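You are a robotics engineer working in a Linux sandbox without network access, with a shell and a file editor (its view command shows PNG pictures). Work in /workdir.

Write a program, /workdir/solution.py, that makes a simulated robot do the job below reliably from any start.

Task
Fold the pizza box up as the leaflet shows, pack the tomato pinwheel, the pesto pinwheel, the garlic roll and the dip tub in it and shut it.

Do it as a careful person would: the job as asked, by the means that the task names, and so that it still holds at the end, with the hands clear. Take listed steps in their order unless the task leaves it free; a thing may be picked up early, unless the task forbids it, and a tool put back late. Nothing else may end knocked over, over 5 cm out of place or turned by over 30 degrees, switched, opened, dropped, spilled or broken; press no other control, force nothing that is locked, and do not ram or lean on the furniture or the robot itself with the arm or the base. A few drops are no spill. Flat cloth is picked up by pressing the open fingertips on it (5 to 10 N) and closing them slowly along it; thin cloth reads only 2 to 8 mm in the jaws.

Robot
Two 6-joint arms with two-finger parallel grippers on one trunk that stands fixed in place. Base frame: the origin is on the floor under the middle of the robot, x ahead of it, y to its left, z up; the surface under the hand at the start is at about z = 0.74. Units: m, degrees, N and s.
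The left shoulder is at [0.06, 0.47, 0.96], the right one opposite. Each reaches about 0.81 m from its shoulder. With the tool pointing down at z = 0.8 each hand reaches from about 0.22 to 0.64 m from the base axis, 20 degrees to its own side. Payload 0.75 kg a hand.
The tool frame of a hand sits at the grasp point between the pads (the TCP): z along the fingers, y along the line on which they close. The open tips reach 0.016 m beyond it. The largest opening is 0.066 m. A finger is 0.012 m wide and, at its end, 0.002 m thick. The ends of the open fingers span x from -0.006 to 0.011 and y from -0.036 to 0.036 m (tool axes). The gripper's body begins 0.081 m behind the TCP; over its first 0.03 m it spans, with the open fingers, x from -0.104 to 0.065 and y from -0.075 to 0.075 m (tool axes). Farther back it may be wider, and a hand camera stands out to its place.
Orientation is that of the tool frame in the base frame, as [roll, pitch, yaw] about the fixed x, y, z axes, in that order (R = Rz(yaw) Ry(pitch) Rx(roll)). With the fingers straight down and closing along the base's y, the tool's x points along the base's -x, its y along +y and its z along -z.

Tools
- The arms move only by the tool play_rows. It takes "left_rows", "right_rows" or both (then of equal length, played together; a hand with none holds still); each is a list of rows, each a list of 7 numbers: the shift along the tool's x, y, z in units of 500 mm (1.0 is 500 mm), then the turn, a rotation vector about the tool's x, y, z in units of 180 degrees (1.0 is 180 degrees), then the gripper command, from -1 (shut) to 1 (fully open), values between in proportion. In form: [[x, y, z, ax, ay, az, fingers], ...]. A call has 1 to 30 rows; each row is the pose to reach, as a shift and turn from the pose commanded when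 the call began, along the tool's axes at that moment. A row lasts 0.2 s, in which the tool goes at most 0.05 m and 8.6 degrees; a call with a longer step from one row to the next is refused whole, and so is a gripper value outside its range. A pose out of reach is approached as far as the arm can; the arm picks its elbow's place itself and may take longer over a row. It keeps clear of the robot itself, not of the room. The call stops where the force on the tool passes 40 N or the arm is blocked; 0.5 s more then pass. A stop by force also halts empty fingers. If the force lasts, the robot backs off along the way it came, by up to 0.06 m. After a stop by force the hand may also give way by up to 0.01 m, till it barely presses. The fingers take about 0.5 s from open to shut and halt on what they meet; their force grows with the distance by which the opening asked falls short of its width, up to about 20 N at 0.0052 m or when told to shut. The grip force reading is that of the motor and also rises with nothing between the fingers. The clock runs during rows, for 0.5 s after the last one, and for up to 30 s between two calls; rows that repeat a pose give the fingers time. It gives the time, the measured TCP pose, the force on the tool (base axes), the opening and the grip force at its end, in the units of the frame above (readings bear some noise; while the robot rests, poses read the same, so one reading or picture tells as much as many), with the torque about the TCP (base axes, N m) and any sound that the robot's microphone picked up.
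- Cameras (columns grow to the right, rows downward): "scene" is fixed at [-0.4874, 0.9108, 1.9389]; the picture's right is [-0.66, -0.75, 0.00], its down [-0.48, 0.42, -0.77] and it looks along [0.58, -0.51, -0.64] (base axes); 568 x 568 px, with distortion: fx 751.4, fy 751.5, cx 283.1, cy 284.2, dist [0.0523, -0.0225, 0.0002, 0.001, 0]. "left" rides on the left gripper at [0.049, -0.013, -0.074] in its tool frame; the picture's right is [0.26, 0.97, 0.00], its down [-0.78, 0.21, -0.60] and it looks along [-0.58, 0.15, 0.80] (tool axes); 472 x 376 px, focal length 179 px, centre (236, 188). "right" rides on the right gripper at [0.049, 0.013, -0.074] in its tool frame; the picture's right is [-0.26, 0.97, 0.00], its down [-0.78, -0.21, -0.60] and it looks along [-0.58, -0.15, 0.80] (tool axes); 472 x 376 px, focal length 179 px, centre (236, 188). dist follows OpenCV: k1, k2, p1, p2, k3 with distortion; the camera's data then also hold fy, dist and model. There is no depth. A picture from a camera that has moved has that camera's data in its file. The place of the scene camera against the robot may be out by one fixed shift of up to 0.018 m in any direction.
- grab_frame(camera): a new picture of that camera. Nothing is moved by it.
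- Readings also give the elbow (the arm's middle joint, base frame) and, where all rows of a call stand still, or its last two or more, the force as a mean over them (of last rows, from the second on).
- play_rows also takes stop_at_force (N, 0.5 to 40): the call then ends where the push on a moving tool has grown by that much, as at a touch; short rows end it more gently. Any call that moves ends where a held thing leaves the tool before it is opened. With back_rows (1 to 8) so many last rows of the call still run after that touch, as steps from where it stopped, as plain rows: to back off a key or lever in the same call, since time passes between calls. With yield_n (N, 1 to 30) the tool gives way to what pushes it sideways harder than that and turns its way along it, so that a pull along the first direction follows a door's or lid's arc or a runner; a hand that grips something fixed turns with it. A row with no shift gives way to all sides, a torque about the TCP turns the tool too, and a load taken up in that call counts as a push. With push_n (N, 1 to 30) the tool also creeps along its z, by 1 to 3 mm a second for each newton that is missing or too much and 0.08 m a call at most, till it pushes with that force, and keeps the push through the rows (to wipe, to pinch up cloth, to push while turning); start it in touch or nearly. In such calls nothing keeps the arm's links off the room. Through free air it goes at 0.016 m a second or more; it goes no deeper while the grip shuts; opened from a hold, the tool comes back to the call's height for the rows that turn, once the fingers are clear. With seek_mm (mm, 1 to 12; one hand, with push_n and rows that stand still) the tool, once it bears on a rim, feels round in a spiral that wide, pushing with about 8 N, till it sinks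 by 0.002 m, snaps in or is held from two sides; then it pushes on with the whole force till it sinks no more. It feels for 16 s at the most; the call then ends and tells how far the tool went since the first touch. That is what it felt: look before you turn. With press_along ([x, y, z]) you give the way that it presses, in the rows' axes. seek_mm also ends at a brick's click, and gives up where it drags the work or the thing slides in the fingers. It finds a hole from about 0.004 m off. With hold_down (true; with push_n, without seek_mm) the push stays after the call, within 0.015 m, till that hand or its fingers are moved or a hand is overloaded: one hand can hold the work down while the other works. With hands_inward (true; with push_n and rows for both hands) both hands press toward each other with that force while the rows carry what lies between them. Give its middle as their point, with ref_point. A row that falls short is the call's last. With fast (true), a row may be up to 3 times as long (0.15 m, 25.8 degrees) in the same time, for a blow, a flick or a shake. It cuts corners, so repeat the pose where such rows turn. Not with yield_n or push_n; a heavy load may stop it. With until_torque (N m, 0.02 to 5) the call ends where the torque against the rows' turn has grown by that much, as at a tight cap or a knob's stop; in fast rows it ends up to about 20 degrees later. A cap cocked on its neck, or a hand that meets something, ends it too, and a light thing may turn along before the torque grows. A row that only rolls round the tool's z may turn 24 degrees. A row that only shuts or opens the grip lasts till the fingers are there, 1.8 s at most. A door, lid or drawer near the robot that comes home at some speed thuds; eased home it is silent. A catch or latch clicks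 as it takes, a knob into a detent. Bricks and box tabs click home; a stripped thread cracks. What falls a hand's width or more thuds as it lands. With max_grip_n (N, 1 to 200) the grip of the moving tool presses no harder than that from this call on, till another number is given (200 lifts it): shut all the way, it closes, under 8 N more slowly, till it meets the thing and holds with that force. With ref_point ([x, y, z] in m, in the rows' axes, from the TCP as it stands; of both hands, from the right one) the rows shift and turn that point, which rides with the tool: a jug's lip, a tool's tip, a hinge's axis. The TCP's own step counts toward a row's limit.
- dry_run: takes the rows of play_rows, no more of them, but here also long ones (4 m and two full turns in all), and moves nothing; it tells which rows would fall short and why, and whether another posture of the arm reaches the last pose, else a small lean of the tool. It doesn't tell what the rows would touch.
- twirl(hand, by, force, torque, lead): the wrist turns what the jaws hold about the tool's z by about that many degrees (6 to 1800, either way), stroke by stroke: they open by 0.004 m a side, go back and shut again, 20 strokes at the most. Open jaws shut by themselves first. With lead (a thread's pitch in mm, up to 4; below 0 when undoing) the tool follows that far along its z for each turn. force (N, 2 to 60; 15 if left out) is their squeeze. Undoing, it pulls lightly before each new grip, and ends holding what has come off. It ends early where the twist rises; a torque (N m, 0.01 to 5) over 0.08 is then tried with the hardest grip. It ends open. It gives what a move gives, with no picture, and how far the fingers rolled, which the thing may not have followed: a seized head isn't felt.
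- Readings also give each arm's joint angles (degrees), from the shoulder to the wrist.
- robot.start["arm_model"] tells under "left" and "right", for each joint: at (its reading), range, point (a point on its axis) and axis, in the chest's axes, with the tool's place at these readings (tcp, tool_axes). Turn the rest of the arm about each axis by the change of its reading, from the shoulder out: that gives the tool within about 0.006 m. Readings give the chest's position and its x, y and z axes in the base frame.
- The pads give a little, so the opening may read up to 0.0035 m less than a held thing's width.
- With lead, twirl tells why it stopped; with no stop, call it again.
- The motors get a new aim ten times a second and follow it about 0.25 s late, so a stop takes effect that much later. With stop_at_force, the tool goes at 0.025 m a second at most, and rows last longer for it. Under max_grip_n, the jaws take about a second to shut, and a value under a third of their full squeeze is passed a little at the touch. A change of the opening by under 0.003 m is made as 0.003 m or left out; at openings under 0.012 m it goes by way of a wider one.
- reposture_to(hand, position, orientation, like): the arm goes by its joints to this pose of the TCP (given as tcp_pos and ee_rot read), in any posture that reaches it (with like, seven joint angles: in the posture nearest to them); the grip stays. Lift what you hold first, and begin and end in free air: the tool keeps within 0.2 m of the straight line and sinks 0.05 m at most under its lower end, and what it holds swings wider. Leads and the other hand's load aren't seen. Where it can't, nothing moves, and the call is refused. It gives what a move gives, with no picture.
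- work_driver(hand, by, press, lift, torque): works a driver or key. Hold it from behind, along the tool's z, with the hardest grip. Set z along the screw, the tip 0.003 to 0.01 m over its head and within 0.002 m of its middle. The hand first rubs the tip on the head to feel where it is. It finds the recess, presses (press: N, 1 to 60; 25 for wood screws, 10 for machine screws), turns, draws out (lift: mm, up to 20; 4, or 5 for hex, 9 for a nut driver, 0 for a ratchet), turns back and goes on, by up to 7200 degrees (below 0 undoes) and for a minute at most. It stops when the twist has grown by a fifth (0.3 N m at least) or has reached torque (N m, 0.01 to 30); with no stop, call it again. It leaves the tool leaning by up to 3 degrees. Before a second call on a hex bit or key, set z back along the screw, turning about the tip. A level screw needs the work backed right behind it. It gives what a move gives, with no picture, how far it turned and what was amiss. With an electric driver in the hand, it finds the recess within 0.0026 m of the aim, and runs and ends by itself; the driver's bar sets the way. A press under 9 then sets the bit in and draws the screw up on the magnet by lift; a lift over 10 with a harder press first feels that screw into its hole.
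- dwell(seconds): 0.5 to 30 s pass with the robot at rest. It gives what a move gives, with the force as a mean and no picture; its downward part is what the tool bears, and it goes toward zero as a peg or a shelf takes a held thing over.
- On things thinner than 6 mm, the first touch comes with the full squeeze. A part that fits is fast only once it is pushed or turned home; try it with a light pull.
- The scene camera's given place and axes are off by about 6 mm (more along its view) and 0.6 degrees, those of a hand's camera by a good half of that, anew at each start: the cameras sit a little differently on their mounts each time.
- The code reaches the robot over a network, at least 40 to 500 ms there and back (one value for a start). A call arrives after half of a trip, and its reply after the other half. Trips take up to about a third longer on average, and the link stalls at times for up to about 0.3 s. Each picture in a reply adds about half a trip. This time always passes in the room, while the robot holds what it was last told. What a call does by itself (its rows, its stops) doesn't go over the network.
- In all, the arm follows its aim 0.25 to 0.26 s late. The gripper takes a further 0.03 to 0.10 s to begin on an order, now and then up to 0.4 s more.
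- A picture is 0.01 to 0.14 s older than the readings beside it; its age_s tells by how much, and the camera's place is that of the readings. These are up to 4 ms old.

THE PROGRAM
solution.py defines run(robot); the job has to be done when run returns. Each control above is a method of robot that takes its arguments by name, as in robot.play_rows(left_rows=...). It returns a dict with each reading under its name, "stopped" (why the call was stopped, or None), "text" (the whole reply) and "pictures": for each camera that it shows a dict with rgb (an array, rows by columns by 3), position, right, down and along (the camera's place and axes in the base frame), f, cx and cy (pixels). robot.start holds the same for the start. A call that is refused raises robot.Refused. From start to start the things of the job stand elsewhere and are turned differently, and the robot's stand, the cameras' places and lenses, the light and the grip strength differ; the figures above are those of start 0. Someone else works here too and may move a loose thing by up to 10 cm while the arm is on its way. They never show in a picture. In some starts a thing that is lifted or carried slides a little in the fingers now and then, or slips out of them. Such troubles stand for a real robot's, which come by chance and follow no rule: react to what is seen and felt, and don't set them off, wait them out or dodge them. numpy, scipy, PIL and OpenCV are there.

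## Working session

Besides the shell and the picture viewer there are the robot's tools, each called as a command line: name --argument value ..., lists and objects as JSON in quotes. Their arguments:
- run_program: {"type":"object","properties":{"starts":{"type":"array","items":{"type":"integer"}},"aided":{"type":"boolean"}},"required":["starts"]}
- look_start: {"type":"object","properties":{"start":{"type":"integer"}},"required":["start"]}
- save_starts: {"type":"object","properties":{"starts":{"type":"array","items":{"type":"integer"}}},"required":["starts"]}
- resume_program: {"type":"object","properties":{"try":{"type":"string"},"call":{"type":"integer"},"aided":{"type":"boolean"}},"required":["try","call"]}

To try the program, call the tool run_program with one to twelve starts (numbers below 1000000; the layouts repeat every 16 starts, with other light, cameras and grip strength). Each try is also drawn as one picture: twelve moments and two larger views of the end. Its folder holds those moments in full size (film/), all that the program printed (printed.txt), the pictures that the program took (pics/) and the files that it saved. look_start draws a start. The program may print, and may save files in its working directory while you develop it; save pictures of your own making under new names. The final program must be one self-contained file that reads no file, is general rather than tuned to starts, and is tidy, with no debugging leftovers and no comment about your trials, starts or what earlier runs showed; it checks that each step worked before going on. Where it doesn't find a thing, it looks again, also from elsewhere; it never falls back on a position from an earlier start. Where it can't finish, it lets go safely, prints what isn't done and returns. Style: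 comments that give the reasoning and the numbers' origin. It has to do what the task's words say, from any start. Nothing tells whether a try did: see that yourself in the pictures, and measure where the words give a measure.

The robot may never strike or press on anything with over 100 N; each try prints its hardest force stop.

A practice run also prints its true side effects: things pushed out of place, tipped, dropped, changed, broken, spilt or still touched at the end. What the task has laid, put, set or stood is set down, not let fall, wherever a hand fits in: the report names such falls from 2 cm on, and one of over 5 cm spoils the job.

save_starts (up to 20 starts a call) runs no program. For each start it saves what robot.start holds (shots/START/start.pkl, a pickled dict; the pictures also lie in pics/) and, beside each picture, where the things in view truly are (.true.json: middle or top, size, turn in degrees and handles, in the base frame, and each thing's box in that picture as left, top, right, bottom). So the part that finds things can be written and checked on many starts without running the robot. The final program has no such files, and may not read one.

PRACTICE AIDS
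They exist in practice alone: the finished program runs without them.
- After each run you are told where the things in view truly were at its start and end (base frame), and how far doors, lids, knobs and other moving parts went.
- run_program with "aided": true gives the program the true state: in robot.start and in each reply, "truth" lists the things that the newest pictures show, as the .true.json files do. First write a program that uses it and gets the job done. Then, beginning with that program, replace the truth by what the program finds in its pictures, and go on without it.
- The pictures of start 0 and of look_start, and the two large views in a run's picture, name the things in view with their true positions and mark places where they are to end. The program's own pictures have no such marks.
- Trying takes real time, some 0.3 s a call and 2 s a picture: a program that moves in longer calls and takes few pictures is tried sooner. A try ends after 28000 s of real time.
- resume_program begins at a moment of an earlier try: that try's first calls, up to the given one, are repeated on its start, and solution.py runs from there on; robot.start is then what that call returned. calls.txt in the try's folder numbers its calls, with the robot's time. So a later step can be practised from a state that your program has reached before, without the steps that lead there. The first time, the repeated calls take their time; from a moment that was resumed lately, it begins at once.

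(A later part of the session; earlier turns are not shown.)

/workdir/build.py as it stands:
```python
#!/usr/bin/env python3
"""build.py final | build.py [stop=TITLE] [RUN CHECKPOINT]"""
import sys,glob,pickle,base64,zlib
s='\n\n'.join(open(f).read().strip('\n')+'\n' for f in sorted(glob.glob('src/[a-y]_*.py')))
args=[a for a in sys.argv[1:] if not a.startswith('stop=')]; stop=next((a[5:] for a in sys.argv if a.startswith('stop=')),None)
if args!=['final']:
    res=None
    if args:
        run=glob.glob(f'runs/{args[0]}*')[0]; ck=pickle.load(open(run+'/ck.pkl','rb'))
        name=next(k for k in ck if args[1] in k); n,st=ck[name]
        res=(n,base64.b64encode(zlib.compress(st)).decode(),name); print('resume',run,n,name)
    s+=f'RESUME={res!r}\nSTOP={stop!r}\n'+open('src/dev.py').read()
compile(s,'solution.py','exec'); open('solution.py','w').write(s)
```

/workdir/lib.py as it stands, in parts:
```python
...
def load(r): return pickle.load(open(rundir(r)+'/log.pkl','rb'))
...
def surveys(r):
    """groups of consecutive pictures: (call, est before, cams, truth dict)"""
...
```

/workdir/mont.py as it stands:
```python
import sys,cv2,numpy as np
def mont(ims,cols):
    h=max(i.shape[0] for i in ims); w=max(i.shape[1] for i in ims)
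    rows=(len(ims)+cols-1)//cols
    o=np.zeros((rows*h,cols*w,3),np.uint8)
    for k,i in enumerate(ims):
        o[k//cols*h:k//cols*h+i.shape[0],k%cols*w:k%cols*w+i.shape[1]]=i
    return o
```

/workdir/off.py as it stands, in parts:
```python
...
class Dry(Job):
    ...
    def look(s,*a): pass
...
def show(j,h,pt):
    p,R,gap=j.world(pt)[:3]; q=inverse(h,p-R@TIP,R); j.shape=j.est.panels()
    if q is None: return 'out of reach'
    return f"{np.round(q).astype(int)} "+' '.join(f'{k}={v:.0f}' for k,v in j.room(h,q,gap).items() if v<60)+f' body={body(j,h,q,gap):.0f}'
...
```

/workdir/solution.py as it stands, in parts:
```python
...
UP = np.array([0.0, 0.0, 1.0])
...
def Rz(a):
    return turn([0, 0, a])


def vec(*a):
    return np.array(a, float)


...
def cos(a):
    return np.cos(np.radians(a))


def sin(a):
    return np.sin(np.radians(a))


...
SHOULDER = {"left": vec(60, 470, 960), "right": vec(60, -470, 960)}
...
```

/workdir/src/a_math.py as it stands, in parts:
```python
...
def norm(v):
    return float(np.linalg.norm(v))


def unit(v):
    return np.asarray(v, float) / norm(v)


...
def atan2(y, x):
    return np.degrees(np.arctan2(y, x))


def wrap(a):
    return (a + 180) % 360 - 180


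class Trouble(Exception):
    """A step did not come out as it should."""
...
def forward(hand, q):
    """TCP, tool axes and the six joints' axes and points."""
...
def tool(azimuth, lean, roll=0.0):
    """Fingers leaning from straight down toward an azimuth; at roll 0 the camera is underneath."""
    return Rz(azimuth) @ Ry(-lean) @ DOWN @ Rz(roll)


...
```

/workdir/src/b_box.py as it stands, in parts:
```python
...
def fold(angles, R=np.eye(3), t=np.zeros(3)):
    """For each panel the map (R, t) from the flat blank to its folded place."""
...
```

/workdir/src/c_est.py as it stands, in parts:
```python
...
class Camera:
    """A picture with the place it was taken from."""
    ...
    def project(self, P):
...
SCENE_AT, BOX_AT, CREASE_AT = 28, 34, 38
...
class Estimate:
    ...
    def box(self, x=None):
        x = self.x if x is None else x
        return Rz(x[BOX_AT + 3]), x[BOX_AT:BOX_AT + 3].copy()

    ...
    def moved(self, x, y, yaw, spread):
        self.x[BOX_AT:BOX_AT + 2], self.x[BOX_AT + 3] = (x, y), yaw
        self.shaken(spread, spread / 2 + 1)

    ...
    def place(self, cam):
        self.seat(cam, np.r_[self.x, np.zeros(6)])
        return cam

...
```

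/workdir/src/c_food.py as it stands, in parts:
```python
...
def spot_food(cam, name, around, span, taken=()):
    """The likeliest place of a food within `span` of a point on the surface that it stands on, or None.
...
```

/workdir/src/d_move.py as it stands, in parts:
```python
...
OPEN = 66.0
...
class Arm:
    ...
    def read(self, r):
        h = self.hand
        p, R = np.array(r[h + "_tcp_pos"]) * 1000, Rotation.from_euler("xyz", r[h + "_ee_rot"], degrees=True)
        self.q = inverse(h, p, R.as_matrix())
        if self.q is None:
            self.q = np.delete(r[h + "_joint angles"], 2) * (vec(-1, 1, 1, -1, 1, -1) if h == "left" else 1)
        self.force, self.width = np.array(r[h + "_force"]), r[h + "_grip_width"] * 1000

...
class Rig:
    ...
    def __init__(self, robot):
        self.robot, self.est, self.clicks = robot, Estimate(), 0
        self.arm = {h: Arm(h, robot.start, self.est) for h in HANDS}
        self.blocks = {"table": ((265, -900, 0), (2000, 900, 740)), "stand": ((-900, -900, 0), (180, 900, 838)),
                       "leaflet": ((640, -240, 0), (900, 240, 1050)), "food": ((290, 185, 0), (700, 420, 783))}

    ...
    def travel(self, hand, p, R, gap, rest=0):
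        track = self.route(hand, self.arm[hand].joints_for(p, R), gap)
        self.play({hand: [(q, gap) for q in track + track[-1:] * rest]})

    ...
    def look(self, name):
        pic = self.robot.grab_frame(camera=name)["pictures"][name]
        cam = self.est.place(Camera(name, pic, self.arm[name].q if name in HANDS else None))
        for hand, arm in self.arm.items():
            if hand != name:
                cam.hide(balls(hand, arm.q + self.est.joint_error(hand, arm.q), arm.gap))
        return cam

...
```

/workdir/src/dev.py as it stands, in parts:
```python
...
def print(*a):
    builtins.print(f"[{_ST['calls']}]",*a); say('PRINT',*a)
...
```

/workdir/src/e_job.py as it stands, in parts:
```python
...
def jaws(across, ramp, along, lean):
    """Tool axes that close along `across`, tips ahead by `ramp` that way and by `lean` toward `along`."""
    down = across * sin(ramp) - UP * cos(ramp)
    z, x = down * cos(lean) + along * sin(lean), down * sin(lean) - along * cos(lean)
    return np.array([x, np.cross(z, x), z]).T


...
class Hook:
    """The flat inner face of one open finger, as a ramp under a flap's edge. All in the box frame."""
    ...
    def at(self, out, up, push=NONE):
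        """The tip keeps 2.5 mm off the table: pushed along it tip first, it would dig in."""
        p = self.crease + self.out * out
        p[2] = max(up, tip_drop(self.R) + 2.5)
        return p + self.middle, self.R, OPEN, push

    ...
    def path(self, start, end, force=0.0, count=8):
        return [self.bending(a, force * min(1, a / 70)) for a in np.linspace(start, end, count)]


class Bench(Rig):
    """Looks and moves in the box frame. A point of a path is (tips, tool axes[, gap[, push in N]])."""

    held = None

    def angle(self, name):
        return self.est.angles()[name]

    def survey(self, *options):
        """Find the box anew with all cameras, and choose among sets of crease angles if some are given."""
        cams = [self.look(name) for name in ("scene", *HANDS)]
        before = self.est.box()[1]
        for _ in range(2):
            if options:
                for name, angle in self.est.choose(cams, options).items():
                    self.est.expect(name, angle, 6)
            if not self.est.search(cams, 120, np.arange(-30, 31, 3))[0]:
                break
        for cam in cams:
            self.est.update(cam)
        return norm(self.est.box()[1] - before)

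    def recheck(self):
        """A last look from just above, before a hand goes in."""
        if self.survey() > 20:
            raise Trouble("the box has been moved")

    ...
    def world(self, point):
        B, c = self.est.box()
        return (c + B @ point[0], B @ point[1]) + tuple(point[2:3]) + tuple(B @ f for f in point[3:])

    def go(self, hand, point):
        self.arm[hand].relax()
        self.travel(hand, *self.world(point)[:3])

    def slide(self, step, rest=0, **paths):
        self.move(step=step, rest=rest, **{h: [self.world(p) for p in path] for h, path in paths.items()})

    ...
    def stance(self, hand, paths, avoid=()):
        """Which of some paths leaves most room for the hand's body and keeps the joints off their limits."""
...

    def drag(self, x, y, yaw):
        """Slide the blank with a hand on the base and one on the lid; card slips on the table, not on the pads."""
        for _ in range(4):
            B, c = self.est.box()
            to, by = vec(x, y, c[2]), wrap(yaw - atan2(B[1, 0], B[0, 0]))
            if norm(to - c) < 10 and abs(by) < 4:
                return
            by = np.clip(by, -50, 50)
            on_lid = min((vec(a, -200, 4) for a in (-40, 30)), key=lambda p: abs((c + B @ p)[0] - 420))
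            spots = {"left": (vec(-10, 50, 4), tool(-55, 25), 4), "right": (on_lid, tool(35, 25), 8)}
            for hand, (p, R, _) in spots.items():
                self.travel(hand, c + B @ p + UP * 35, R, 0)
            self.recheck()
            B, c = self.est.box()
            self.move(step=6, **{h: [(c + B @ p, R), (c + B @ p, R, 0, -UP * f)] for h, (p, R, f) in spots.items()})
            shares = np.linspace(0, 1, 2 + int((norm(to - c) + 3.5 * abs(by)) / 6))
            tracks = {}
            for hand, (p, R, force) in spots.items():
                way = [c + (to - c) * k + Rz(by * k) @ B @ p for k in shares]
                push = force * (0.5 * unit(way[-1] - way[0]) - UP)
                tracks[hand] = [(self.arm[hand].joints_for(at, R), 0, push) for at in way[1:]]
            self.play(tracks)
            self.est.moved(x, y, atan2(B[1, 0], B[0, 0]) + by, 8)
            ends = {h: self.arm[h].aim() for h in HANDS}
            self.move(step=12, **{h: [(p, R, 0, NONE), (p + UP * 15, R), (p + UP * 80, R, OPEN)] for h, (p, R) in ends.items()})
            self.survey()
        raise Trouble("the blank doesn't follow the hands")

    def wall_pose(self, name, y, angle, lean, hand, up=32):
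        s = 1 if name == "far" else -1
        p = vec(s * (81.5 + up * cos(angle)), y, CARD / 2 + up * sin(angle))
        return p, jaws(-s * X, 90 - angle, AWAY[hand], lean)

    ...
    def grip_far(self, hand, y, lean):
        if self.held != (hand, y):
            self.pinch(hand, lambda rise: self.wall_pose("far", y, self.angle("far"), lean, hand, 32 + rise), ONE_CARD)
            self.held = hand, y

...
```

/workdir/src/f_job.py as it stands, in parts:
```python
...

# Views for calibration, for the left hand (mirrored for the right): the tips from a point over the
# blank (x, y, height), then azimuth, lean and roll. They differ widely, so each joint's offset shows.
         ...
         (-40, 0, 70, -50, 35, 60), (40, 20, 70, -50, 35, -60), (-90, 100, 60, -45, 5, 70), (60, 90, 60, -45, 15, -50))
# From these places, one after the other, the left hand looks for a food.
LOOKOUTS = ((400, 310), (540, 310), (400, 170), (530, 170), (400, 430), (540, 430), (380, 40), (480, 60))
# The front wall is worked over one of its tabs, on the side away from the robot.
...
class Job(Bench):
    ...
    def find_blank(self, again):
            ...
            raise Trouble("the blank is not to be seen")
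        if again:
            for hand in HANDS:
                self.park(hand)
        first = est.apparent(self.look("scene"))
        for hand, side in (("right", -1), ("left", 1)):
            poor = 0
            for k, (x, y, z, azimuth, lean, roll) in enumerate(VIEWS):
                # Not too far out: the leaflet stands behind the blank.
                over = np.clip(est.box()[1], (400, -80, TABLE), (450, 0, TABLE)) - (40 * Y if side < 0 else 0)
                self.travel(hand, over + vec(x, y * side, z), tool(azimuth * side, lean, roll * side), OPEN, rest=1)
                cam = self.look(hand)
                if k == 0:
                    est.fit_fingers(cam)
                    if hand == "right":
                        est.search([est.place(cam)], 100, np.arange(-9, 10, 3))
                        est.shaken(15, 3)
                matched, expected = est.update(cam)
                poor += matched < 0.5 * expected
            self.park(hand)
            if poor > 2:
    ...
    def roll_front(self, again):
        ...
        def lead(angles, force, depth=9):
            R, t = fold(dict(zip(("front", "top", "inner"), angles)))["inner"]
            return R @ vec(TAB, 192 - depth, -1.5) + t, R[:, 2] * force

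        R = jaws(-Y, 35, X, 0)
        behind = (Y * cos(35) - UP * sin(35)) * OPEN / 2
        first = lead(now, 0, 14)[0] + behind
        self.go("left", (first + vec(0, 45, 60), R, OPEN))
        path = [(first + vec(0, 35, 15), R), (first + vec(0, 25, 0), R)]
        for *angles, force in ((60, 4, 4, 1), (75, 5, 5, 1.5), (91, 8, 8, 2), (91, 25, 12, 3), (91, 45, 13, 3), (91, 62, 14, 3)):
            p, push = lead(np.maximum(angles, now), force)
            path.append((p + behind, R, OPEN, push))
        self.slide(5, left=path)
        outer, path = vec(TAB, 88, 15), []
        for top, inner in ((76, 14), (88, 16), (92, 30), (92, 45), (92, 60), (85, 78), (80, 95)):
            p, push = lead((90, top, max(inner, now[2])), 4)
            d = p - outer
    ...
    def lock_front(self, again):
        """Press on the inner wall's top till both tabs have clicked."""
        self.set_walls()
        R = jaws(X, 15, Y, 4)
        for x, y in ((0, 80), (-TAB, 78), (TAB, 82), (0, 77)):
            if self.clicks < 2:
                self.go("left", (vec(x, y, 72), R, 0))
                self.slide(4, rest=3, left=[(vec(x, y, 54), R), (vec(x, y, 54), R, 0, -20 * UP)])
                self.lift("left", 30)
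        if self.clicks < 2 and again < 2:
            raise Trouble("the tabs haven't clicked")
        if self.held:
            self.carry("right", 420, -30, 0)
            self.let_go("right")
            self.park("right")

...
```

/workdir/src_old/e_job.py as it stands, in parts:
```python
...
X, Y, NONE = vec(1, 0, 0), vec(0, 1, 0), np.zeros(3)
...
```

```bash
cd /workdir; python3 - <<'EOF'
s=open('src/e_job.py').read()
a=s.index('    def drag(self'); b=s.index('    def wall_pose')
s=s[:a]+'''    def drag(self, x, y, yaw):
        """Slide the blank with a hand on the base and one on the lid; card slips on the table, not on the pads."""
        for _ in range(4):
            B, c = self.est.box()
            shift, by = B.T @ (vec(x, y, c[2]) - c), wrap(yaw - self.yaw())
            if norm(shift) < 10 and abs(by) < 4:
                return
            by, paths = np.clip(by, -50, 50), {}
            shares = np.linspace(0, 1, 3 + int((norm(shift) + 3.5 * abs(by)) / 6))
            for hand, spots, azimuth, force in (("left", [(-10, 50)], -55, 4), ("right", [(30, -200), (-30, -200)], 35, 8)):
                ways = [[(shift * k + Rz(by * k) @ vec(*spot, 4), B.T @ tool(azimuth, lean), 0) for k in shares]
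                        for spot, lean in product(spots, (0, 8, 16, 24, 32))]
                way = ways[self.stance(hand, [(way[0], way[-1]) for way in ways])]
                self.go(hand, (way[0][0] + 35 * UP, *way[0][1:]))
                # Each arm leans into the friction, or it would trail behind.
                push = force * (0.5 * unit(way[-1][0] - way[0][0]) - UP)
                paths[hand] = [way[0], way[0] + (-UP * force,)] + [point + (push,) for point in way[1:]]
            self.recheck()
            self.slide(6, **{hand: path[:2] for hand, path in paths.items()})
            self.slide(15, **{hand: path[2:] for hand, path in paths.items()})
            self.slide(12, **{hand: [(p, R, 0, NONE), (p + UP * 15, R), (p + UP * 80, R, OPEN)]
                              for hand, (*_, (p, R, _, _)) in paths.items()})
            self.est.moved(*self.world((shift, B))[0][:2], self.yaw() + by, 8)
            self.survey()
        raise Trouble("the blank doesn't follow the hands")

'''+s[b:]
s=s.replace('''    def survey(self, *options):''','''    def yaw(self):
        return self.est.x[BOX_AT + 3]

    def survey(self, *options):''')
s=s.replace("    held = None\n\n","    held = None\n\n",1)
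open('src/e_job.py','w').write(s)
s=open('src/f_job.py').read()
s=s.replace('''        B, c = self.est.box()
        if norm(c[:2] - place[:2]) > 25 or abs(wrap(atan2(B[1, 0], B[0, 0]) - place[2])) > 5:''','''        if norm(self.est.box()[1][:2] - place[:2]) > 25 or abs(wrap(self.yaw() - place[2])) > 5:''')
open('src/f_job.py','w').write(s)
EOF
export OMP_NUM_THREADS=1; python3 off.py; cat > t1.py <<'EOF'
from off import *
def truths(s): return {t['name']:t for f in sorted(glob.glob(f'shots/{s}/pics/*.true.json')) for t in (lambda d:d if isinstance(d,list) else d.get('things'))(json.load(open(f)))}
for s in range(16):
    b=truths(s)['pizza box']; x,y=np.array(b['centre'][:2])*1000; yaw=wrap(b['yaw']+180)
    print(s,x,y,yaw)
    j=Dry(x,y,yaw)
    try: j.drag(352,-32,8)
    except Trouble as t: print('  T',t)
EOF
python3 t1.py
```

```text
the far side
   r far_side<<module> 10 [ 56  33 111  39  34 -72] arm 153 stand=-2
   r far_side<<module> 7 [ 56  31 111  38  35 -71] arm 138 stand=-2
   r lift<far_side 5 [ 56  26 110  33  40 -65] arm 141 stand=4
the near side
   l pitch<near_side 11 [-36  66  30 -32  75  46] arm 160 q1=66 q2=30
   r get_under<near_side 11 [ 66  34 106 -50  34   9] arm 146 stand=3
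   l pitch<near_side 11 [-35  64  44 -41  63  58] arm 146 q1=66 q2=30
the near back ear
the far back ear
   l carry<back_ear 4 [-37  48  81 -65  36  91] arm 100 body-box=7
the near front ear
   l turn_ear<front_ear 23 [ -62   27  100    1   44 -163] arm 182 q5=163
   l turn_ear<front_ear 11 [ -61   31  100    0   40 -161] arm 184 q5=162
   l turn_ear<front_ear 32 [-62  53  57   2  77  -7] arm 40 q5=160
the far front ear
   l turn_ear<front_ear 32 [ -47   66   31   -3   85 -123] arm 25 q2=31
   l turn_ear<front_ear 18 [-47  52  50  -3  79 -60] arm 34 q2=33
raising the front wall
   r carry<raise_front 13 [  22   53   68   49   66 -104] arm 35 body-box=10
rolling the front wall
   l roll_front<<module> 51 [-48  41  87 -38  25 -33] arm 82 food=-7 body-box=-10
   l roll_front<<module> 18 [-53  61  44   0  74 -68] arm 56 body-box=-19
locking the tabs
   TROUBLE the left arm can't reach [364.  -8. 812.]
floating the lid
the near wing
the far wing
   l pinch<grip_front 12 [-48  35  98  33  33 -71] arm 420 food=13
the flap
shutting the lid
   l pinch<grip_far 12 [-26  57  63 -52  61 102] arm 463 food=13 body-box=9
   l carry<raise_lid 13 [-37  49  78 -63  37  95] arm 394 food=14 body-box=9
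   l upright<raise_lid 2 [-37  49  78 -63  37  95] arm 394 body-box=9
   r raise_lid<shut 11 [  -1   37  114   60   54 -144] arm 336 body-box=6
   r raise_lid<shut 29 [  31   22  103   58   49 -101] arm 128 body-box=-0
   l raise_lid<shut 17 [-28  36  96 -65  41 105] arm 85 body-box=9
   r shut<<module> 10 [ 46  41  83  36  41 -73] arm 75 body-box=9
   r lift<shut 8 [ 46  35  81  31  48 -67] arm 73 body-box=9
1926
0 477.0 -7.0 22.0
1 445.0 -38.0 -10.0
2 409.0 -41.0 9.0
3 412.0 -2.0 -29.0
4 476.0 -60.0 18.0
5 449.0 -20.0 10.0
6 475.0 -66.0 16.0
7 430.0 -8.0 -39.0
8 450.0 -45.0 -30.0
9 394.0 -40.0 -14.0
10 412.0 -52.0 18.0
11 499.0 -12.0 -13.0
12 436.0 -10.0 -10.0
13 416.0 -17.0 8.0
14 425.0 -42.0 21.0
15 462.0 -59.0 -8.0
```

```bash
cd /workdir; export OMP_NUM_THREADS=1; cat > t1.py <<'EOF'
from off import *
j=Dry(385,-85,15,far=88,near=75,front=42,far_front_ear=82,near_front_ear=82,far_back_ear=90,near_back_ear=90); j.quiet=0
j.grip_far("right",*RIGHT_GRIP)
now=vec(42,0,0)
def lead(angles, force, depth=9):
    R, t = fold(dict(zip(("front", "top", "inner"), angles)))["inner"]
    return R @ vec(TAB, 192 - depth, -1.5) + t, R[:, 2] * force
R = jaws(-Y, 35, X, 0)
behind = (Y * cos(35) - UP * sin(35)) * OPEN / 2
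first = lead(now, 0, 14)[0] + behind
print(first)
for d in (vec(0,45,60),vec(0,35,15),vec(0,25,0)): print(show(j,'left',(first+d,R,66)))
hook = Hook("left", (TAB, 86.5), Y, vec(50, 7.1, 48.4), 35, X, 0)
print(show(j,'left',hook.at(150,90)))
for R in (jaws(X,15,Y,4),jaws(X,15,-Y,-4),jaws(X,25,-Y,-4),jaws(X,25,Y,4)):
  for x in (0,42,-42): print(show(j,'left',(vec(x,80,54),R,0)))
EOF
python3 t1.py
```

```text
   r pinch<grip_far 22 [  27   46   75   50   62 -103] arm 452
   r pinch<grip_far 12 [  27   50   75   52   59 -107] arm 452
[ 42.  183.5  41.6]
[-36  15 121 -56  26  -4] food=38 box=56 body=105
[-37  23 120 -70  22  11] table=35 food=1 box=20 body=62
[-38  26 119 -74  21  14] table=20 food=-6 box=10 body=44
[-38  16 117 -51  26 -11] food=51 box=55 body=104
[ -63   54   53   16   75 -173] table=52 box=17 body=33
[ -59   57   47   16   76 -169] table=52 box=5 body=46
[ -68   52   57   16   74 -178] table=52 stand=55 box=3 body=40
[-63  55  50  16  76   7] table=52 box=18 body=34
[-59  58  44  16  78  12] table=52 box=5 arm=29 body=47
[-68  53  54  16  75   2] table=52 stand=56 box=4 body=41
[-67  55  54  26  74  -1] table=52 box=13 body=28
[-63  57  50  26  74   4] table=52 box=5 arm=49 body=39
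[-71  54  56  26  75  -5] table=52 stand=36 box=3 body=37
[-67  53  57  27  73 179] table=52 box=11 body=27
[ -63   55   53   27   73 -177] table=52 box=5 body=38
[-71  52  59  26  73 174] table=52 stand=35 box=2 body=36
```

```bash
cd /workdir; export OMP_NUM_THREADS=1; python3 - <<'EOF'
s=open('src/f_job.py').read()
s=s.replace("R = jaws(X, 15, Y, 4)","R = jaws(X, 15, -Y, -4)")
s=s.replace("path = [(first + vec(0, 35, 15), R), (first + vec(0, 25, 0), R)]","path = [(first + vec(0, 30, 15), R), (first + vec(0, 20, 0), R)]")
open('src/f_job.py','w').write(s)
s=open('src/d_move.py').read()
s=s.replace('''"food": ((290, 185, 0), (700, 420, 783))}''','''"board": ((290, 185, 0), (700, 420, BOARD)),
                       "food": ((295, 200, 0), (695, 410, 783))}''')
open('src/d_move.py','w').write(s)
EOF
cat > t2.py <<'EOF'
from lib import *
import time
np.set_printoptions(precision=1)
def truths(s): return {t['name']:t for f in sorted(glob.glob(f'shots/{s}/pics/*.true.json')) for t in (lambda d:d if isinstance(d,list) else d.get('things'))(json.load(open(f)))}
def rep(tag,cam,T,around,span):
    o=[]
    for n in FOOD:
        if n not in T: continue
        c=np.array(T[n]['centre'])*1000; u=cam.project(c); vis=(10<u[0]<460 and 10<u[1]<230) and abs(c-around)[:2].max()<span
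        p=spot_food(cam,n,vec(*around[:2],T[n]['foot_top_z'][0]*1000),span)
        o.append(f"{n[:3]}{'' if vis else '(hid)'} {cam.food_score:.2f} "+('-' if p is None else str(np.round(p[:2]-c[:2]).astype(int))))
    print(tag,' | '.join(o))
for call,e,cams,T in surveys('039'):
    if call<303:
      for c in cams:
        if c.name=='left': rep(str(call),c,T,forward('left',c.q)[0],200)
t=time.time()
for s in range(0,16):
    S=pickle.load(open(f'shots/{s}/start.pkl','rb')); rep('s%d'%s,Camera('left',S['pictures']['left']),truths(s),vec(480,310,0),200)
print((time.time()-t)/64)
EOF
python3 t2.py
```

```text
260 tom 0.66 [1 0] | pes 0.64 [3 0] | gar 0.35 [-69  61] | dip 0.84 [ 3 -1]
264 tom(hid) 0.24 - | pes(hid) 0.24 - | gar 0.46 [0 0] | dip 0.79 [3 1]
271 tom(hid) 0.29 - | pes(hid) 0.15 - | gar(hid) 0.20 - | dip 0.84 [2 1]
274 tom(hid) 0.07 - | pes(hid) 0.41 [ 8 -1] | gar 0.68 [2 0] | dip(hid) 0.25 -
281 tom(hid) 0.30 [  82 -233] | pes(hid) 0.30 - | gar 0.61 [2 1] | dip 0.57 [1 0]
284 tom 0.72 [ 3 -1] | pes 0.77 [ 3 -1] | gar(hid) 0.46 [ 23 290] | dip(hid) 0.14 -
291 tom(hid) 0.28 - | pes 0.78 [ 2 -1] | gar 0.59 [2 1] | dip 0.46 [2 1]
294 tom 0.73 [ 1 -1] | pes(hid) 0.57 [ 1 -2] | gar(hid) 0.52 [79 43] | dip(hid) 0.14 -
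301 tom 0.71 [1 0] | pes 0.69 [ 2 -1] | gar 0.51 [76 49] | dip 0.90 [2 0]
s0 tom 0.67 [10  0] | pes 0.64 [6 4] | gar 0.35 [-39  63] | dip 0.57 [ 9 16]
s1 tom 0.57 [ -1 -14] | pes 0.65 [ -4 -13] | gar 0.83 [ -1 -10] | dip 0.81 [-7 -8]
s2 tom 0.71 [-13 -14] | pes 0.71 [-14 -11] | gar 0.61 [-10  -8] | dip 0.81 [-15   0]
s3 tom(hid) 0.42 [5 8] | pes 0.71 [5 5] | gar 0.79 [3 7] | dip 0.18 -
s4 tom 0.67 [  3 -23] | pes 0.73 [  4 -20] | gar 0.34 [-81  30] | dip 0.85 [  6 -18]
s5 tom 0.68 [ 7 -5] | pes 0.69 [ 3 -1] | gar 0.82 [6 6] | dip 0.87 [0 8]
s6 tom 0.64 [ -9 -22] | pes 0.61 [-10 -20] | gar 0.86 [ -8 -20] | dip 0.83 [-12 -18]
s7 tom 0.73 [-7 23] | pes 0.72 [-3 19] | gar 0.55 [-9 18] | dip 0.75 [-6 14]
s8 tom 0.48 [-8 20] | pes 0.40 [-9 21] | gar 0.67 [-9 24] | dip 0.79 [-11  26]
s9 tom 0.42 [ 7 10] | pes 0.37 [ 59 -60] | gar 0.49 [13  8] | dip 0.78 [16  8]
s10 tom 0.63 [  7 -16] | pes 0.19 - | gar 0.18 - | dip 0.42 [9 8]
s11 tom 0.74 [-6 18] | pes 0.75 [-4 16] | gar 0.72 [-7 19] | dip 0.87 [-6 16]
s12 tom 0.56 [-10  -6] | pes 0.69 [-10  -7] | gar 0.63 [-11  -7] | dip 0.88 [-13  -6]
s13 tom 0.69 [ 11 -12] | pes 0.70 [ 6 -6] | gar 0.56 [11  0] | dip 0.88 [3 5]
s14 tom 0.71 [ -3 -15] | pes 0.71 [ -3 -15] | gar 0.31 [-57  61] | dip 0.84 [ -3 -13]
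s15 tom 0.60 [ 7 -5] | pes 0.59 [11 -9] | gar 0.49 [-35  69] | dip 0.79 [ 15 -14]
0.2666325531899929
```

```bash
cd /workdir; export OMP_NUM_THREADS=1; cat mont.py; cat > t1.py <<'EOF'
from lib import *
def truths(s): return {t['name']:t for f in sorted(glob.glob(f'shots/{s}/pics/*.true.json')) for t in (lambda d:d if isinstance(d,list) else d.get('things'))(json.load(open(f)))}
ims=[]
def dr(cam,T,around):
    n='garlic roll'; c=np.array(T[n]['centre'])*1000
    p=spot_food(cam,n,vec(*around[:2],T[n]['foot_top_z'][0]*1000),200); im=cam.rgb.copy()
    if p is not None: cv2.circle(im,cam.project(p+15*UP).astype(int).tolist(),3,(0,0,255),-1)
    cv2.circle(im,cam.project(c).astype(int).tolist(),3,(0,255,0),-1); ims.append(im)
for call,e,cams,T in surveys('039'):
    if call in(260,284,301,274):
      for c in cams:
        if c.name=='left': dr(c,T,forward('left',c.q)[0])
for s in (0,4,14,15,10):
    S=pickle.load(open(f'shots/{s}/start.pkl','rb')); dr(Camera('left',S['pictures']['left']),truths(s),vec(480,310,0))
print(truths(0)['garlic roll'])
while len(ims)%3: ims.append(ims[0]*0)
cv2.imwrite('v/a.png',np.vstack([np.hstack(ims[i:i+3]) for i in range(0,len(ims),3)])[...,::-1])
EOF
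python3 t1.py
```

```text
import sys,cv2,numpy as np
def mont(ims,cols):
    h=max(i.shape[0] for i in ims); w=max(i.shape[1] for i in ims)
    rows=(len(ims)+cols-1)//cols
    o=np.zeros((rows*h,cols*w,3),np.uint8)
    for k,i in enumerate(ims):
        o[k//cols*h:k//cols*h+i.shape[0],k%cols*w:k%cols*w+i.shape[1]]=i
    return o
{'name': 'garlic roll', 'centre': [0.477, 0.265, 0.767], 'size': [0.051, 0.051, 0.03], 'yaw': -90.0, 'tilt': 0, 'foot_top_z': [0.752, 0.782], 'box': [204, 349, 227, 371]}
```

View /workdir/v/a.png

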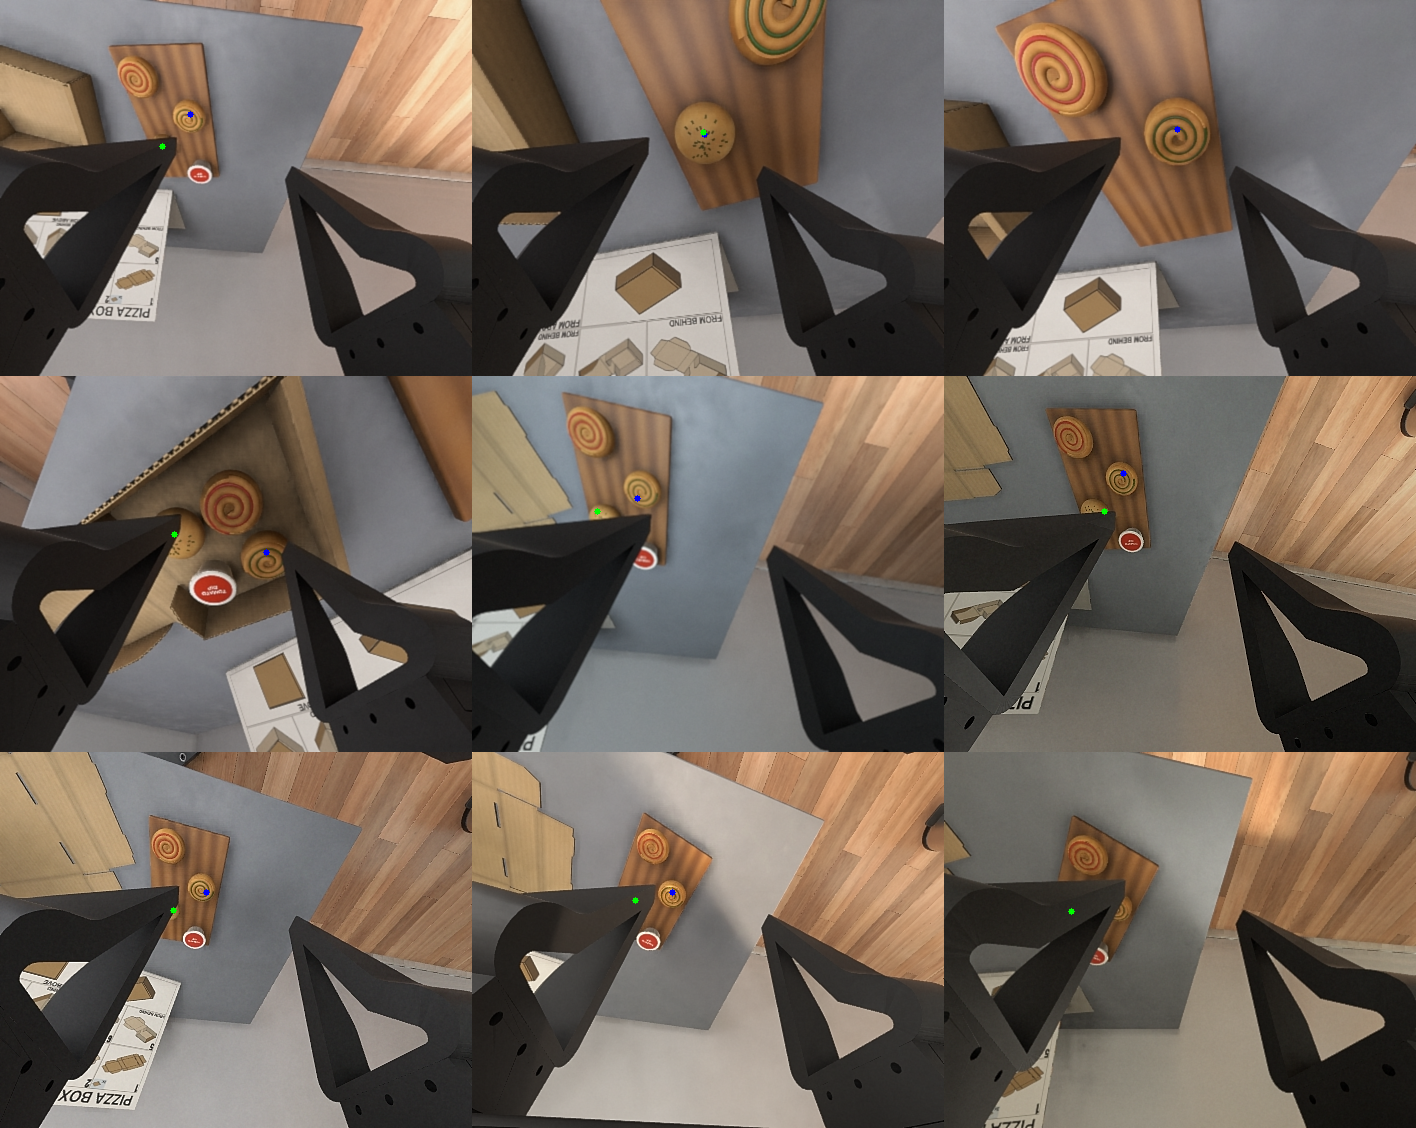

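```bash
cd /workdir; python3 build.py
```

```text
(no output)
```

run_program --starts '[16]' --aided true

```text
start 16: the program ran to its end; ended at 281 s after 134 calls; force stops 0; side effects: none; picture: runs/042_start16/film.png
truly, at the start (base frame, m): pizza box middle [0.477, -0.007, 0.741], turned -158.0 degrees; tomato pinwheel middle [0.357, 0.265, 0.764], turned -60.0 degrees; pizza box inside top [0.478, -0.008, 0.743], turned -158.0 degrees; pesto pinwheel middle [0.417, 0.329, 0.764], turned 70.0 degrees; garlic roll middle [0.477, 0.265, 0.767], turned -90.0 degrees; dip tub middle [0.535, 0.33, 0.767], turned -90.0 degrees; pizza box right front ear middle [0.336, 0.057, 0.741], turned to -0.0 degrees (shut 90.0, open 0.0); pizza box right side middle [0.379, -0.047, 0.741], turned to 0.0 degrees (shut 90.0, open 0.0); pizza box front wall middle [0.435, 0.097, 0.741], turned to -0.0 degrees (shut 90.0, open 0.0); pizza box wall top middle [0.424, 0.123, 0.741], turned to -0.0 degrees (shut 90.0, open 0.0); serving board middle [0.445, 0.297, 0.746], turned -90.0 degrees; pizza box inner wall middle [0.414, 0.149, 0.741], turned to 0.0 degrees (shut 90.0, open 0.0); pizza box right back ear middle [0.421, -0.15, 0.741], turned to 0.0 degrees (shut 90.0, open 0.0); pizza box back wall middle [0.52, -0.11, 0.741], turned to -0.0 degrees (shut 90.0, open 0.0); pizza box left front ear middle [0.534, 0.138, 0.741], turned to -0.0 degrees (shut 90.0, open 0.0); pizza box left side middle [0.576, 0.033, 0.741], turned to 0.0 degrees (shut 90.0, open 0.0)
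truly, at the end (base frame, m): pizza box middle [0.477, -0.007, 0.741], turned -158.0 degrees; tomato pinwheel middle [0.357, 0.265, 0.764], turned -60.0 degrees; pizza box inside top [0.478, -0.008, 0.743], turned -158.0 degrees; pesto pinwheel middle [0.417, 0.329, 0.764], turned 70.0 degrees; garlic roll middle [0.477, 0.265, 0.767], turned -90.0 degrees; dip tub middle [0.535, 0.33, 0.767], turned -90.0 degrees; serving board middle [0.445, 0.297, 0.746], turned -90.0 degrees; pizza box right lid wing middle [0.472, -0.248, 0.741], turned to 0.0 degrees (shut 90.0, open 0.0); pizza box right back ear middle [0.421, -0.15, 0.741], turned to 0.0 degrees (shut 90.0, open 0.0); pizza box inner wall middle [0.414, 0.149, 0.741], turned to 0.0 degrees (shut 90.0, open 0.0); pizza box lid flap middle [0.598, -0.303, 0.741], turned to 0.0 degrees (shut 90.0, open 0.0); pizza box wall top middle [0.424, 0.123, 0.741], turned to -0.0 degrees (shut 90.0, open 0.0); pizza box lid middle [0.56, -0.209, 0.741], turned to 0.0 degrees (shut 90.0, open 0.0); pizza box front wall middle [0.435, 0.097, 0.741], turned to -0.0 degrees (shut 90.0, open 0.0); pizza box left front ear middle [0.534, 0.138, 0.741], turned to -0.0 degrees (shut 90.0, open 0.0); pizza box back wall middle [0.52, -0.11, 0.741], turned to -0.0 degrees (shut 90.0, open 0.0)
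truly, parts that move: pizza box right front ear turns from 90 (shut) to 0 (open) degrees: -0 at the start, -0 to -0 on the way, -0 at the end; pizza box right side turns from 90 (shut) to 0 (open) degrees: 0 at the start, 0 to 0 on the way, 0 at the end; pizza box front wall turns from 90 (shut) to 0 (open) degrees: -0 at the start, -0 to -0 on the way, -0 at the end; pizza box wall top turns from 90 (shut) to 0 (open) degrees: -0 at the start, -0 to -0 on the way, -0 at the end; pizza box inner wall turns from 90 (shut) to 0 (open) degrees: 0 at the start, 0 to 0 on the way, 0 at the end; pizza box right back ear turns from 90 (shut) to 0 (open) degrees: 0 at the start, 0 to 0 on the way, 0 at the end; pizza box back wall turns from 90 (shut) to 0 (open) degrees: -0 at the start, -0 to -0 on the way, -0 at the end; pizza box left front ear turns from 90 (shut) to 0 (open) degrees: -0 at the start, -0 to -0 on the way, -0 at the end
[29] finding the blank: the left arm can't reach [400. -16. 930.]
[62] finding the blank: the left arm can't reach [400. -16. 930.]
[95] finding the blank: the left arm can't reach [400. -16. 930.]
[128] finding the blank: the left arm can't reach [400. -16. 930.]
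[134] Not done: finding the blank, the far side, the near side, the near back ear, the far back ear, the near front ear, the far front ear, raising the front wall, rolling the front wall, locking the tabs, floating the lid, the near wing, the far wing, the flap, packing the tomato pinwheel, packing the pesto pinwheel, packing the garlic roll, packing the dip tub, shutting the lid
```

```bash
cd /workdir; export OMP_NUM_THREADS=1; cat > t1.py <<'EOF'
from off import *
V=((-50, 70, 170, -55, 10, 0),)+VIEWS[1:]
for bx,by in product((400,450),(-80,0)):
  for hand,side in (("right",-1),("left",1)):
    j=Dry(bx,by,0); print(bx,by,hand)
    for k,(x,y,z,az,lean,roll) in enumerate(V):
        over=vec(bx,by,TABLE)-(40*Y if side<0 else 0)
        try: j.travel(hand,over+vec(x,y*side,z),tool(az*side,lean,roll*side),OPEN)
        except Trouble as t: print('  T',k,t)
EOF
python3 t1.py
```

```text
400 -80 right
  T 4 the right arm can't reach [ 360. -120.  810.]
   r <module> 19 [ 38  25 113  40  11  10] arm 455 q4=11
   r <module> 12 [ 45  14 123   0  38 -70] arm 436 q4=13
400 -80 left
400 0 right
   r <module> 11 [ 57  27 108 -21  11 -33] arm 332 q4=11
   r <module> 12 [46 32 99  9 15 48] arm 328 q4=11
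   r <module> 16 [ 54  23 109  -1  44 -61] arm 361 q4=16
400 0 left
   l <module> 11 [-60  32  99  21  16  31] arm 294 q4=16
   l <module> 13 [-50  36  90  -1  18 -59] arm 289 q4=16
450 -80 right
   r <module> 8 [ 44  23 115  28   8 -93] arm 409 q4=8
   r <module> 16 [ 34  30 102  35  17  13] arm 407 q4=8
   r <module> 13 [ 40  19 114   1  41 -76] arm 441 q4=18
450 -80 left
450 0 right
   r <module> 8 [ 51  31 100  -3  14 -56] arm 331 q4=14
   r <module> 14 [42 37 88 14 20 40] arm 329 q4=14
450 0 left
   l <module> 8 [-54  36  91   8  18  49] arm 292 q4=18
   l <module> 15 [-45  42  80  -7  24 -50] arm 290 q4=19
```

```bash
cd /workdir; export OMP_NUM_THREADS=1; python3 - <<'EOF'
s=open('src/f_job.py').read()
a=s.index('# Views for calibration'); b=s.index('# From these places')
s=s[:a]+'''# Views of the table's middle for calibration, for the left hand (mirrored for the right): the tips' x, y
# and height, then azimuth, lean and roll. They differ widely, so that each joint's offset shows.
VIEWS = ((390, 70, 170, -55, 10, 0), (410, 110, 130, -55, 0, 0), (380, 50, 90, -20, 20, -40), (470, 60, 90, -90, 25, 40),
         (400, 0, 70, -50, 33, 60), (480, 10, 70, -50, 33, -60), (350, 100, 60, -45, 5, 70), (500, 90, 60, -45, 15, -50))
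'''+s[b:]
a=s.index('                # Not too far out'); b=s.index('                cam = self.look(hand)\n                if k == 0')
s=s[:a]+'''                self.travel(hand, vec(x, y * side, TABLE + z), tool(azimuth * side, lean, roll * side), OPEN, rest=1)
'''+s[b:]
open('src/f_job.py','w').write(s)
EOF
cat > t1.py <<'EOF'
from off import *
for hand,side in (("right",-1),("left",1)):
    j=Dry(450,-30,0); j.quiet=0
    for k,(x,y,z,az,lean,roll) in enumerate(VIEWS):
        try: j.travel(hand,vec(x,y*side,TABLE+z),tool(az*side,lean,roll*side),OPEN)
        except Trouble as t: print('  T',k,t)
    j.travel(hand, vec(380, 150 * side, 980), tool(-45 * side, 5), OPEN)
j=Dry(450,-30,0); j.quiet=0
for x,y in LOOKOUTS:
    away = vec(x, y, 0) - SHOULDER["left"]
    try: j.travel("left", vec(x, y, TABLE + 185), tool(atan2(away[1], away[0]), 4), OPEN)
    except Trouble as t: print('  T',x,y,t)
EOF
python3 t1.py; python3 build.py
```

```text
   r <module> 16 [50 28 76  1 66 -5] arm 329
   r <module> 3 [46 34 73  0 73 -9] arm 339
   r <module> 14 [ 57  32  88 -17  45  88] arm 332
   r <module> 28 [  38   42   72   25   53 -104] arm 332
   r <module> 9 [ 55  36  91  -8  21 -48] arm 288
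   r <module> 15 [47 42 77  4 27 54] arm 285
   r <module> 17 [ 52  31  94  -1  50 -62] arm 323
   r <module> 16 [40 45 69  2 51 44] arm 331
   r <module> 10 [45 16 81  0 78  0] arm 388
   l <module> 16 [-50  28  76  -1  66   5] arm 329
   l <module> 3 [-46  34  73   0  73   9] arm 339
   l <module> 14 [-57  32  88  17  45 -88] arm 332
   l <module> 28 [-38  42  72 -25  53 104] arm 332
   l <module> 9 [-55  36  91   8  21  48] arm 288
   l <module> 15 [-47  42  77  -4  27 -54] arm 285
   l <module> 17 [-52  31  94   1  50  62] arm 323
   l <module> 16 [-40  45  69  -2  51 -44] arm 331
   l <module> 10 [-45  16  81   0  78   0] arm 388
   l <module> 9 [-25   5 107   0  64   0] arm 564
   l <module> 11 [-18  29  71   0  76   0] arm 563
   l <module> 8 [-41  19  88   0  70   0] arm 433
   l <module> 12 [-33  42  48   0  85   0] arm 431 leaflet=14
   l <module> 19 [ -7  -1 115   0  62   0] arm 475 leaflet=13
   l <module> 11 [-5 24 79  0 73  0] arm 679
   l <module> 21 [-53  36  59   0  81   0] arm 290
   l <module> 11 [-44  55  24   0  97   0] arm 295 q2=24
```

```bash
cd /workdir; sed -i 's/(530, 170), (400, 430), (540, 430), (380, 40), (480, 60))/(500, 170), (400, 430), (540, 430), (370, 40), (450, 60))/' src/f_job.py; python3 build.py
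```

```text
(no output)
```

run_program --starts '[16]' --aided true

```text
start 16: the program ran to its end; ended at 660 s after 306 calls; force stops 0; side effects: none; picture: runs/043_start16/film.png
truly, at the start (base frame, m): pizza box middle [0.477, -0.007, 0.741], turned -158.0 degrees; tomato pinwheel middle [0.357, 0.265, 0.764], turned -60.0 degrees; pizza box inside top [0.478, -0.008, 0.743], turned -158.0 degrees; pesto pinwheel middle [0.417, 0.329, 0.764], turned 70.0 degrees; garlic roll middle [0.477, 0.265, 0.767], turned -90.0 degrees; dip tub middle [0.535, 0.33, 0.767], turned -90.0 degrees; pizza box right front ear middle [0.336, 0.057, 0.741], turned to -0.0 degrees (shut 90.0, open 0.0); pizza box right side middle [0.379, -0.047, 0.741], turned to 0.0 degrees (shut 90.0, open 0.0); pizza box front wall middle [0.435, 0.097, 0.741], turned to -0.0 degrees (shut 90.0, open 0.0); pizza box wall top middle [0.424, 0.123, 0.741], turned to -0.0 degrees (shut 90.0, open 0.0); serving board middle [0.445, 0.297, 0.746], turned -90.0 degrees; pizza box inner wall middle [0.414, 0.149, 0.741], turned to 0.0 degrees (shut 90.0, open 0.0); pizza box right back ear middle [0.421, -0.15, 0.741], turned to 0.0 degrees (shut 90.0, open 0.0); pizza box back wall middle [0.52, -0.11, 0.741], turned to -0.0 degrees (shut 90.0, open 0.0); pizza box left front ear middle [0.534, 0.138, 0.741], turned to -0.0 degrees (shut 90.0, open 0.0); pizza box left side middle [0.576, 0.033, 0.741], turned to 0.0 degrees (shut 90.0, open 0.0)
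truly, at the end (base frame, m): pizza box middle [0.441, 0.025, 0.741], turned -179.0 degrees; tomato pinwheel middle [0.357, 0.265, 0.764], turned -60.0 degrees; pizza box inside top [0.441, 0.023, 0.743], turned -179.0 degrees; pesto pinwheel middle [0.417, 0.329, 0.764], turned 70.0 degrees; garlic roll middle [0.477, 0.265, 0.767], turned -90.0 degrees; dip tub middle [0.535, 0.33, 0.767], turned -90.0 degrees; serving board middle [0.445, 0.297, 0.746], turned -90.0 degrees; pizza box lid flap middle [0.447, -0.295, 0.742], turned to -0.0 degrees (shut 90.0, open 0.0); pizza box right lid wing middle [0.349, -0.199, 0.742], turned to 0.5 degrees (shut 90.0, open 0.0); pizza box inner wall middle [0.438, 0.156, 0.792], turned to 55.5 degrees (shut 90.0, open 0.0); pizza box lid middle [0.445, -0.193, 0.742], turned to 0.0 degrees (shut 90.0, open 0.0); pizza box wall top middle [0.438, 0.159, 0.765], turned to 22.4 degrees (shut 90.0, open 0.0); pizza box right front ear middle [0.376, 0.117, 0.773], turned to 68.9 degrees (shut 90.0, open 0.0); pizza box front wall middle [0.439, 0.134, 0.752], turned to 24.7 degrees (shut 90.0, open 0.0); pizza box left lid wing middle [0.542, -0.195, 0.742], turned to 0.2 degrees (shut 90.0, open 0.0); pizza box left front ear middle [0.498, 0.116, 0.772], turned to 77.0 degrees (shut 90.0, open 0.0)
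truly, parts that move: pizza box right front ear turns from 90 (shut) to 0 (open) degrees: -0 at the start, -5.8 to 147.3 on the way, 68.9 at the end; pizza box right side turns from 90 (shut) to 0 (open) degrees: 0 at the start, -4.8 to 137.7 on the way, 73.2 at the end; pizza box front wall turns from 90 (shut) to 0 (open) degrees: -0 at the start, -0 to 90.6 on the way, 24.7 at the end; pizza box wall top turns from 90 (shut) to 0 (open) degrees: -0 at the start, -0 to 60.6 on the way, 22.4 at the end; pizza box inner wall turns from 90 (shut) to 0 (open) degrees: 0 at the start, 0 to 131.9 on the way, 55.5 at the end; pizza box right back ear turns from 90 (shut) to 0 (open) degrees: 0 at the start, -5.8 to 172 on the way, 91.8 at the end; pizza box back wall turns from 90 (shut) to 0 (open) degrees: -0 at the start, -0.8 to 1.6 on the way, -0 at the end; pizza box left front ear turns from 90 (shut) to 0 (open) degrees: -0 at the start, -11.1 to 144.6 on the way, 77 at the end
[213] locking the tabs: the tabs haven't clicked
[231] locking the tabs: the tabs haven't clicked
[268] floating the lid: the lid lies on the table
[279] floating the lid: the left hand has missed the wall
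[290] floating the lid: the left hand has missed the wall
[300] floating the lid: the box has been moved
[306] Not done: floating the lid, the near wing, the far wing, the flap, packing the tomato pinwheel, packing the pesto pinwheel, packing the garlic roll, packing the dip tub, shutting the lid
```

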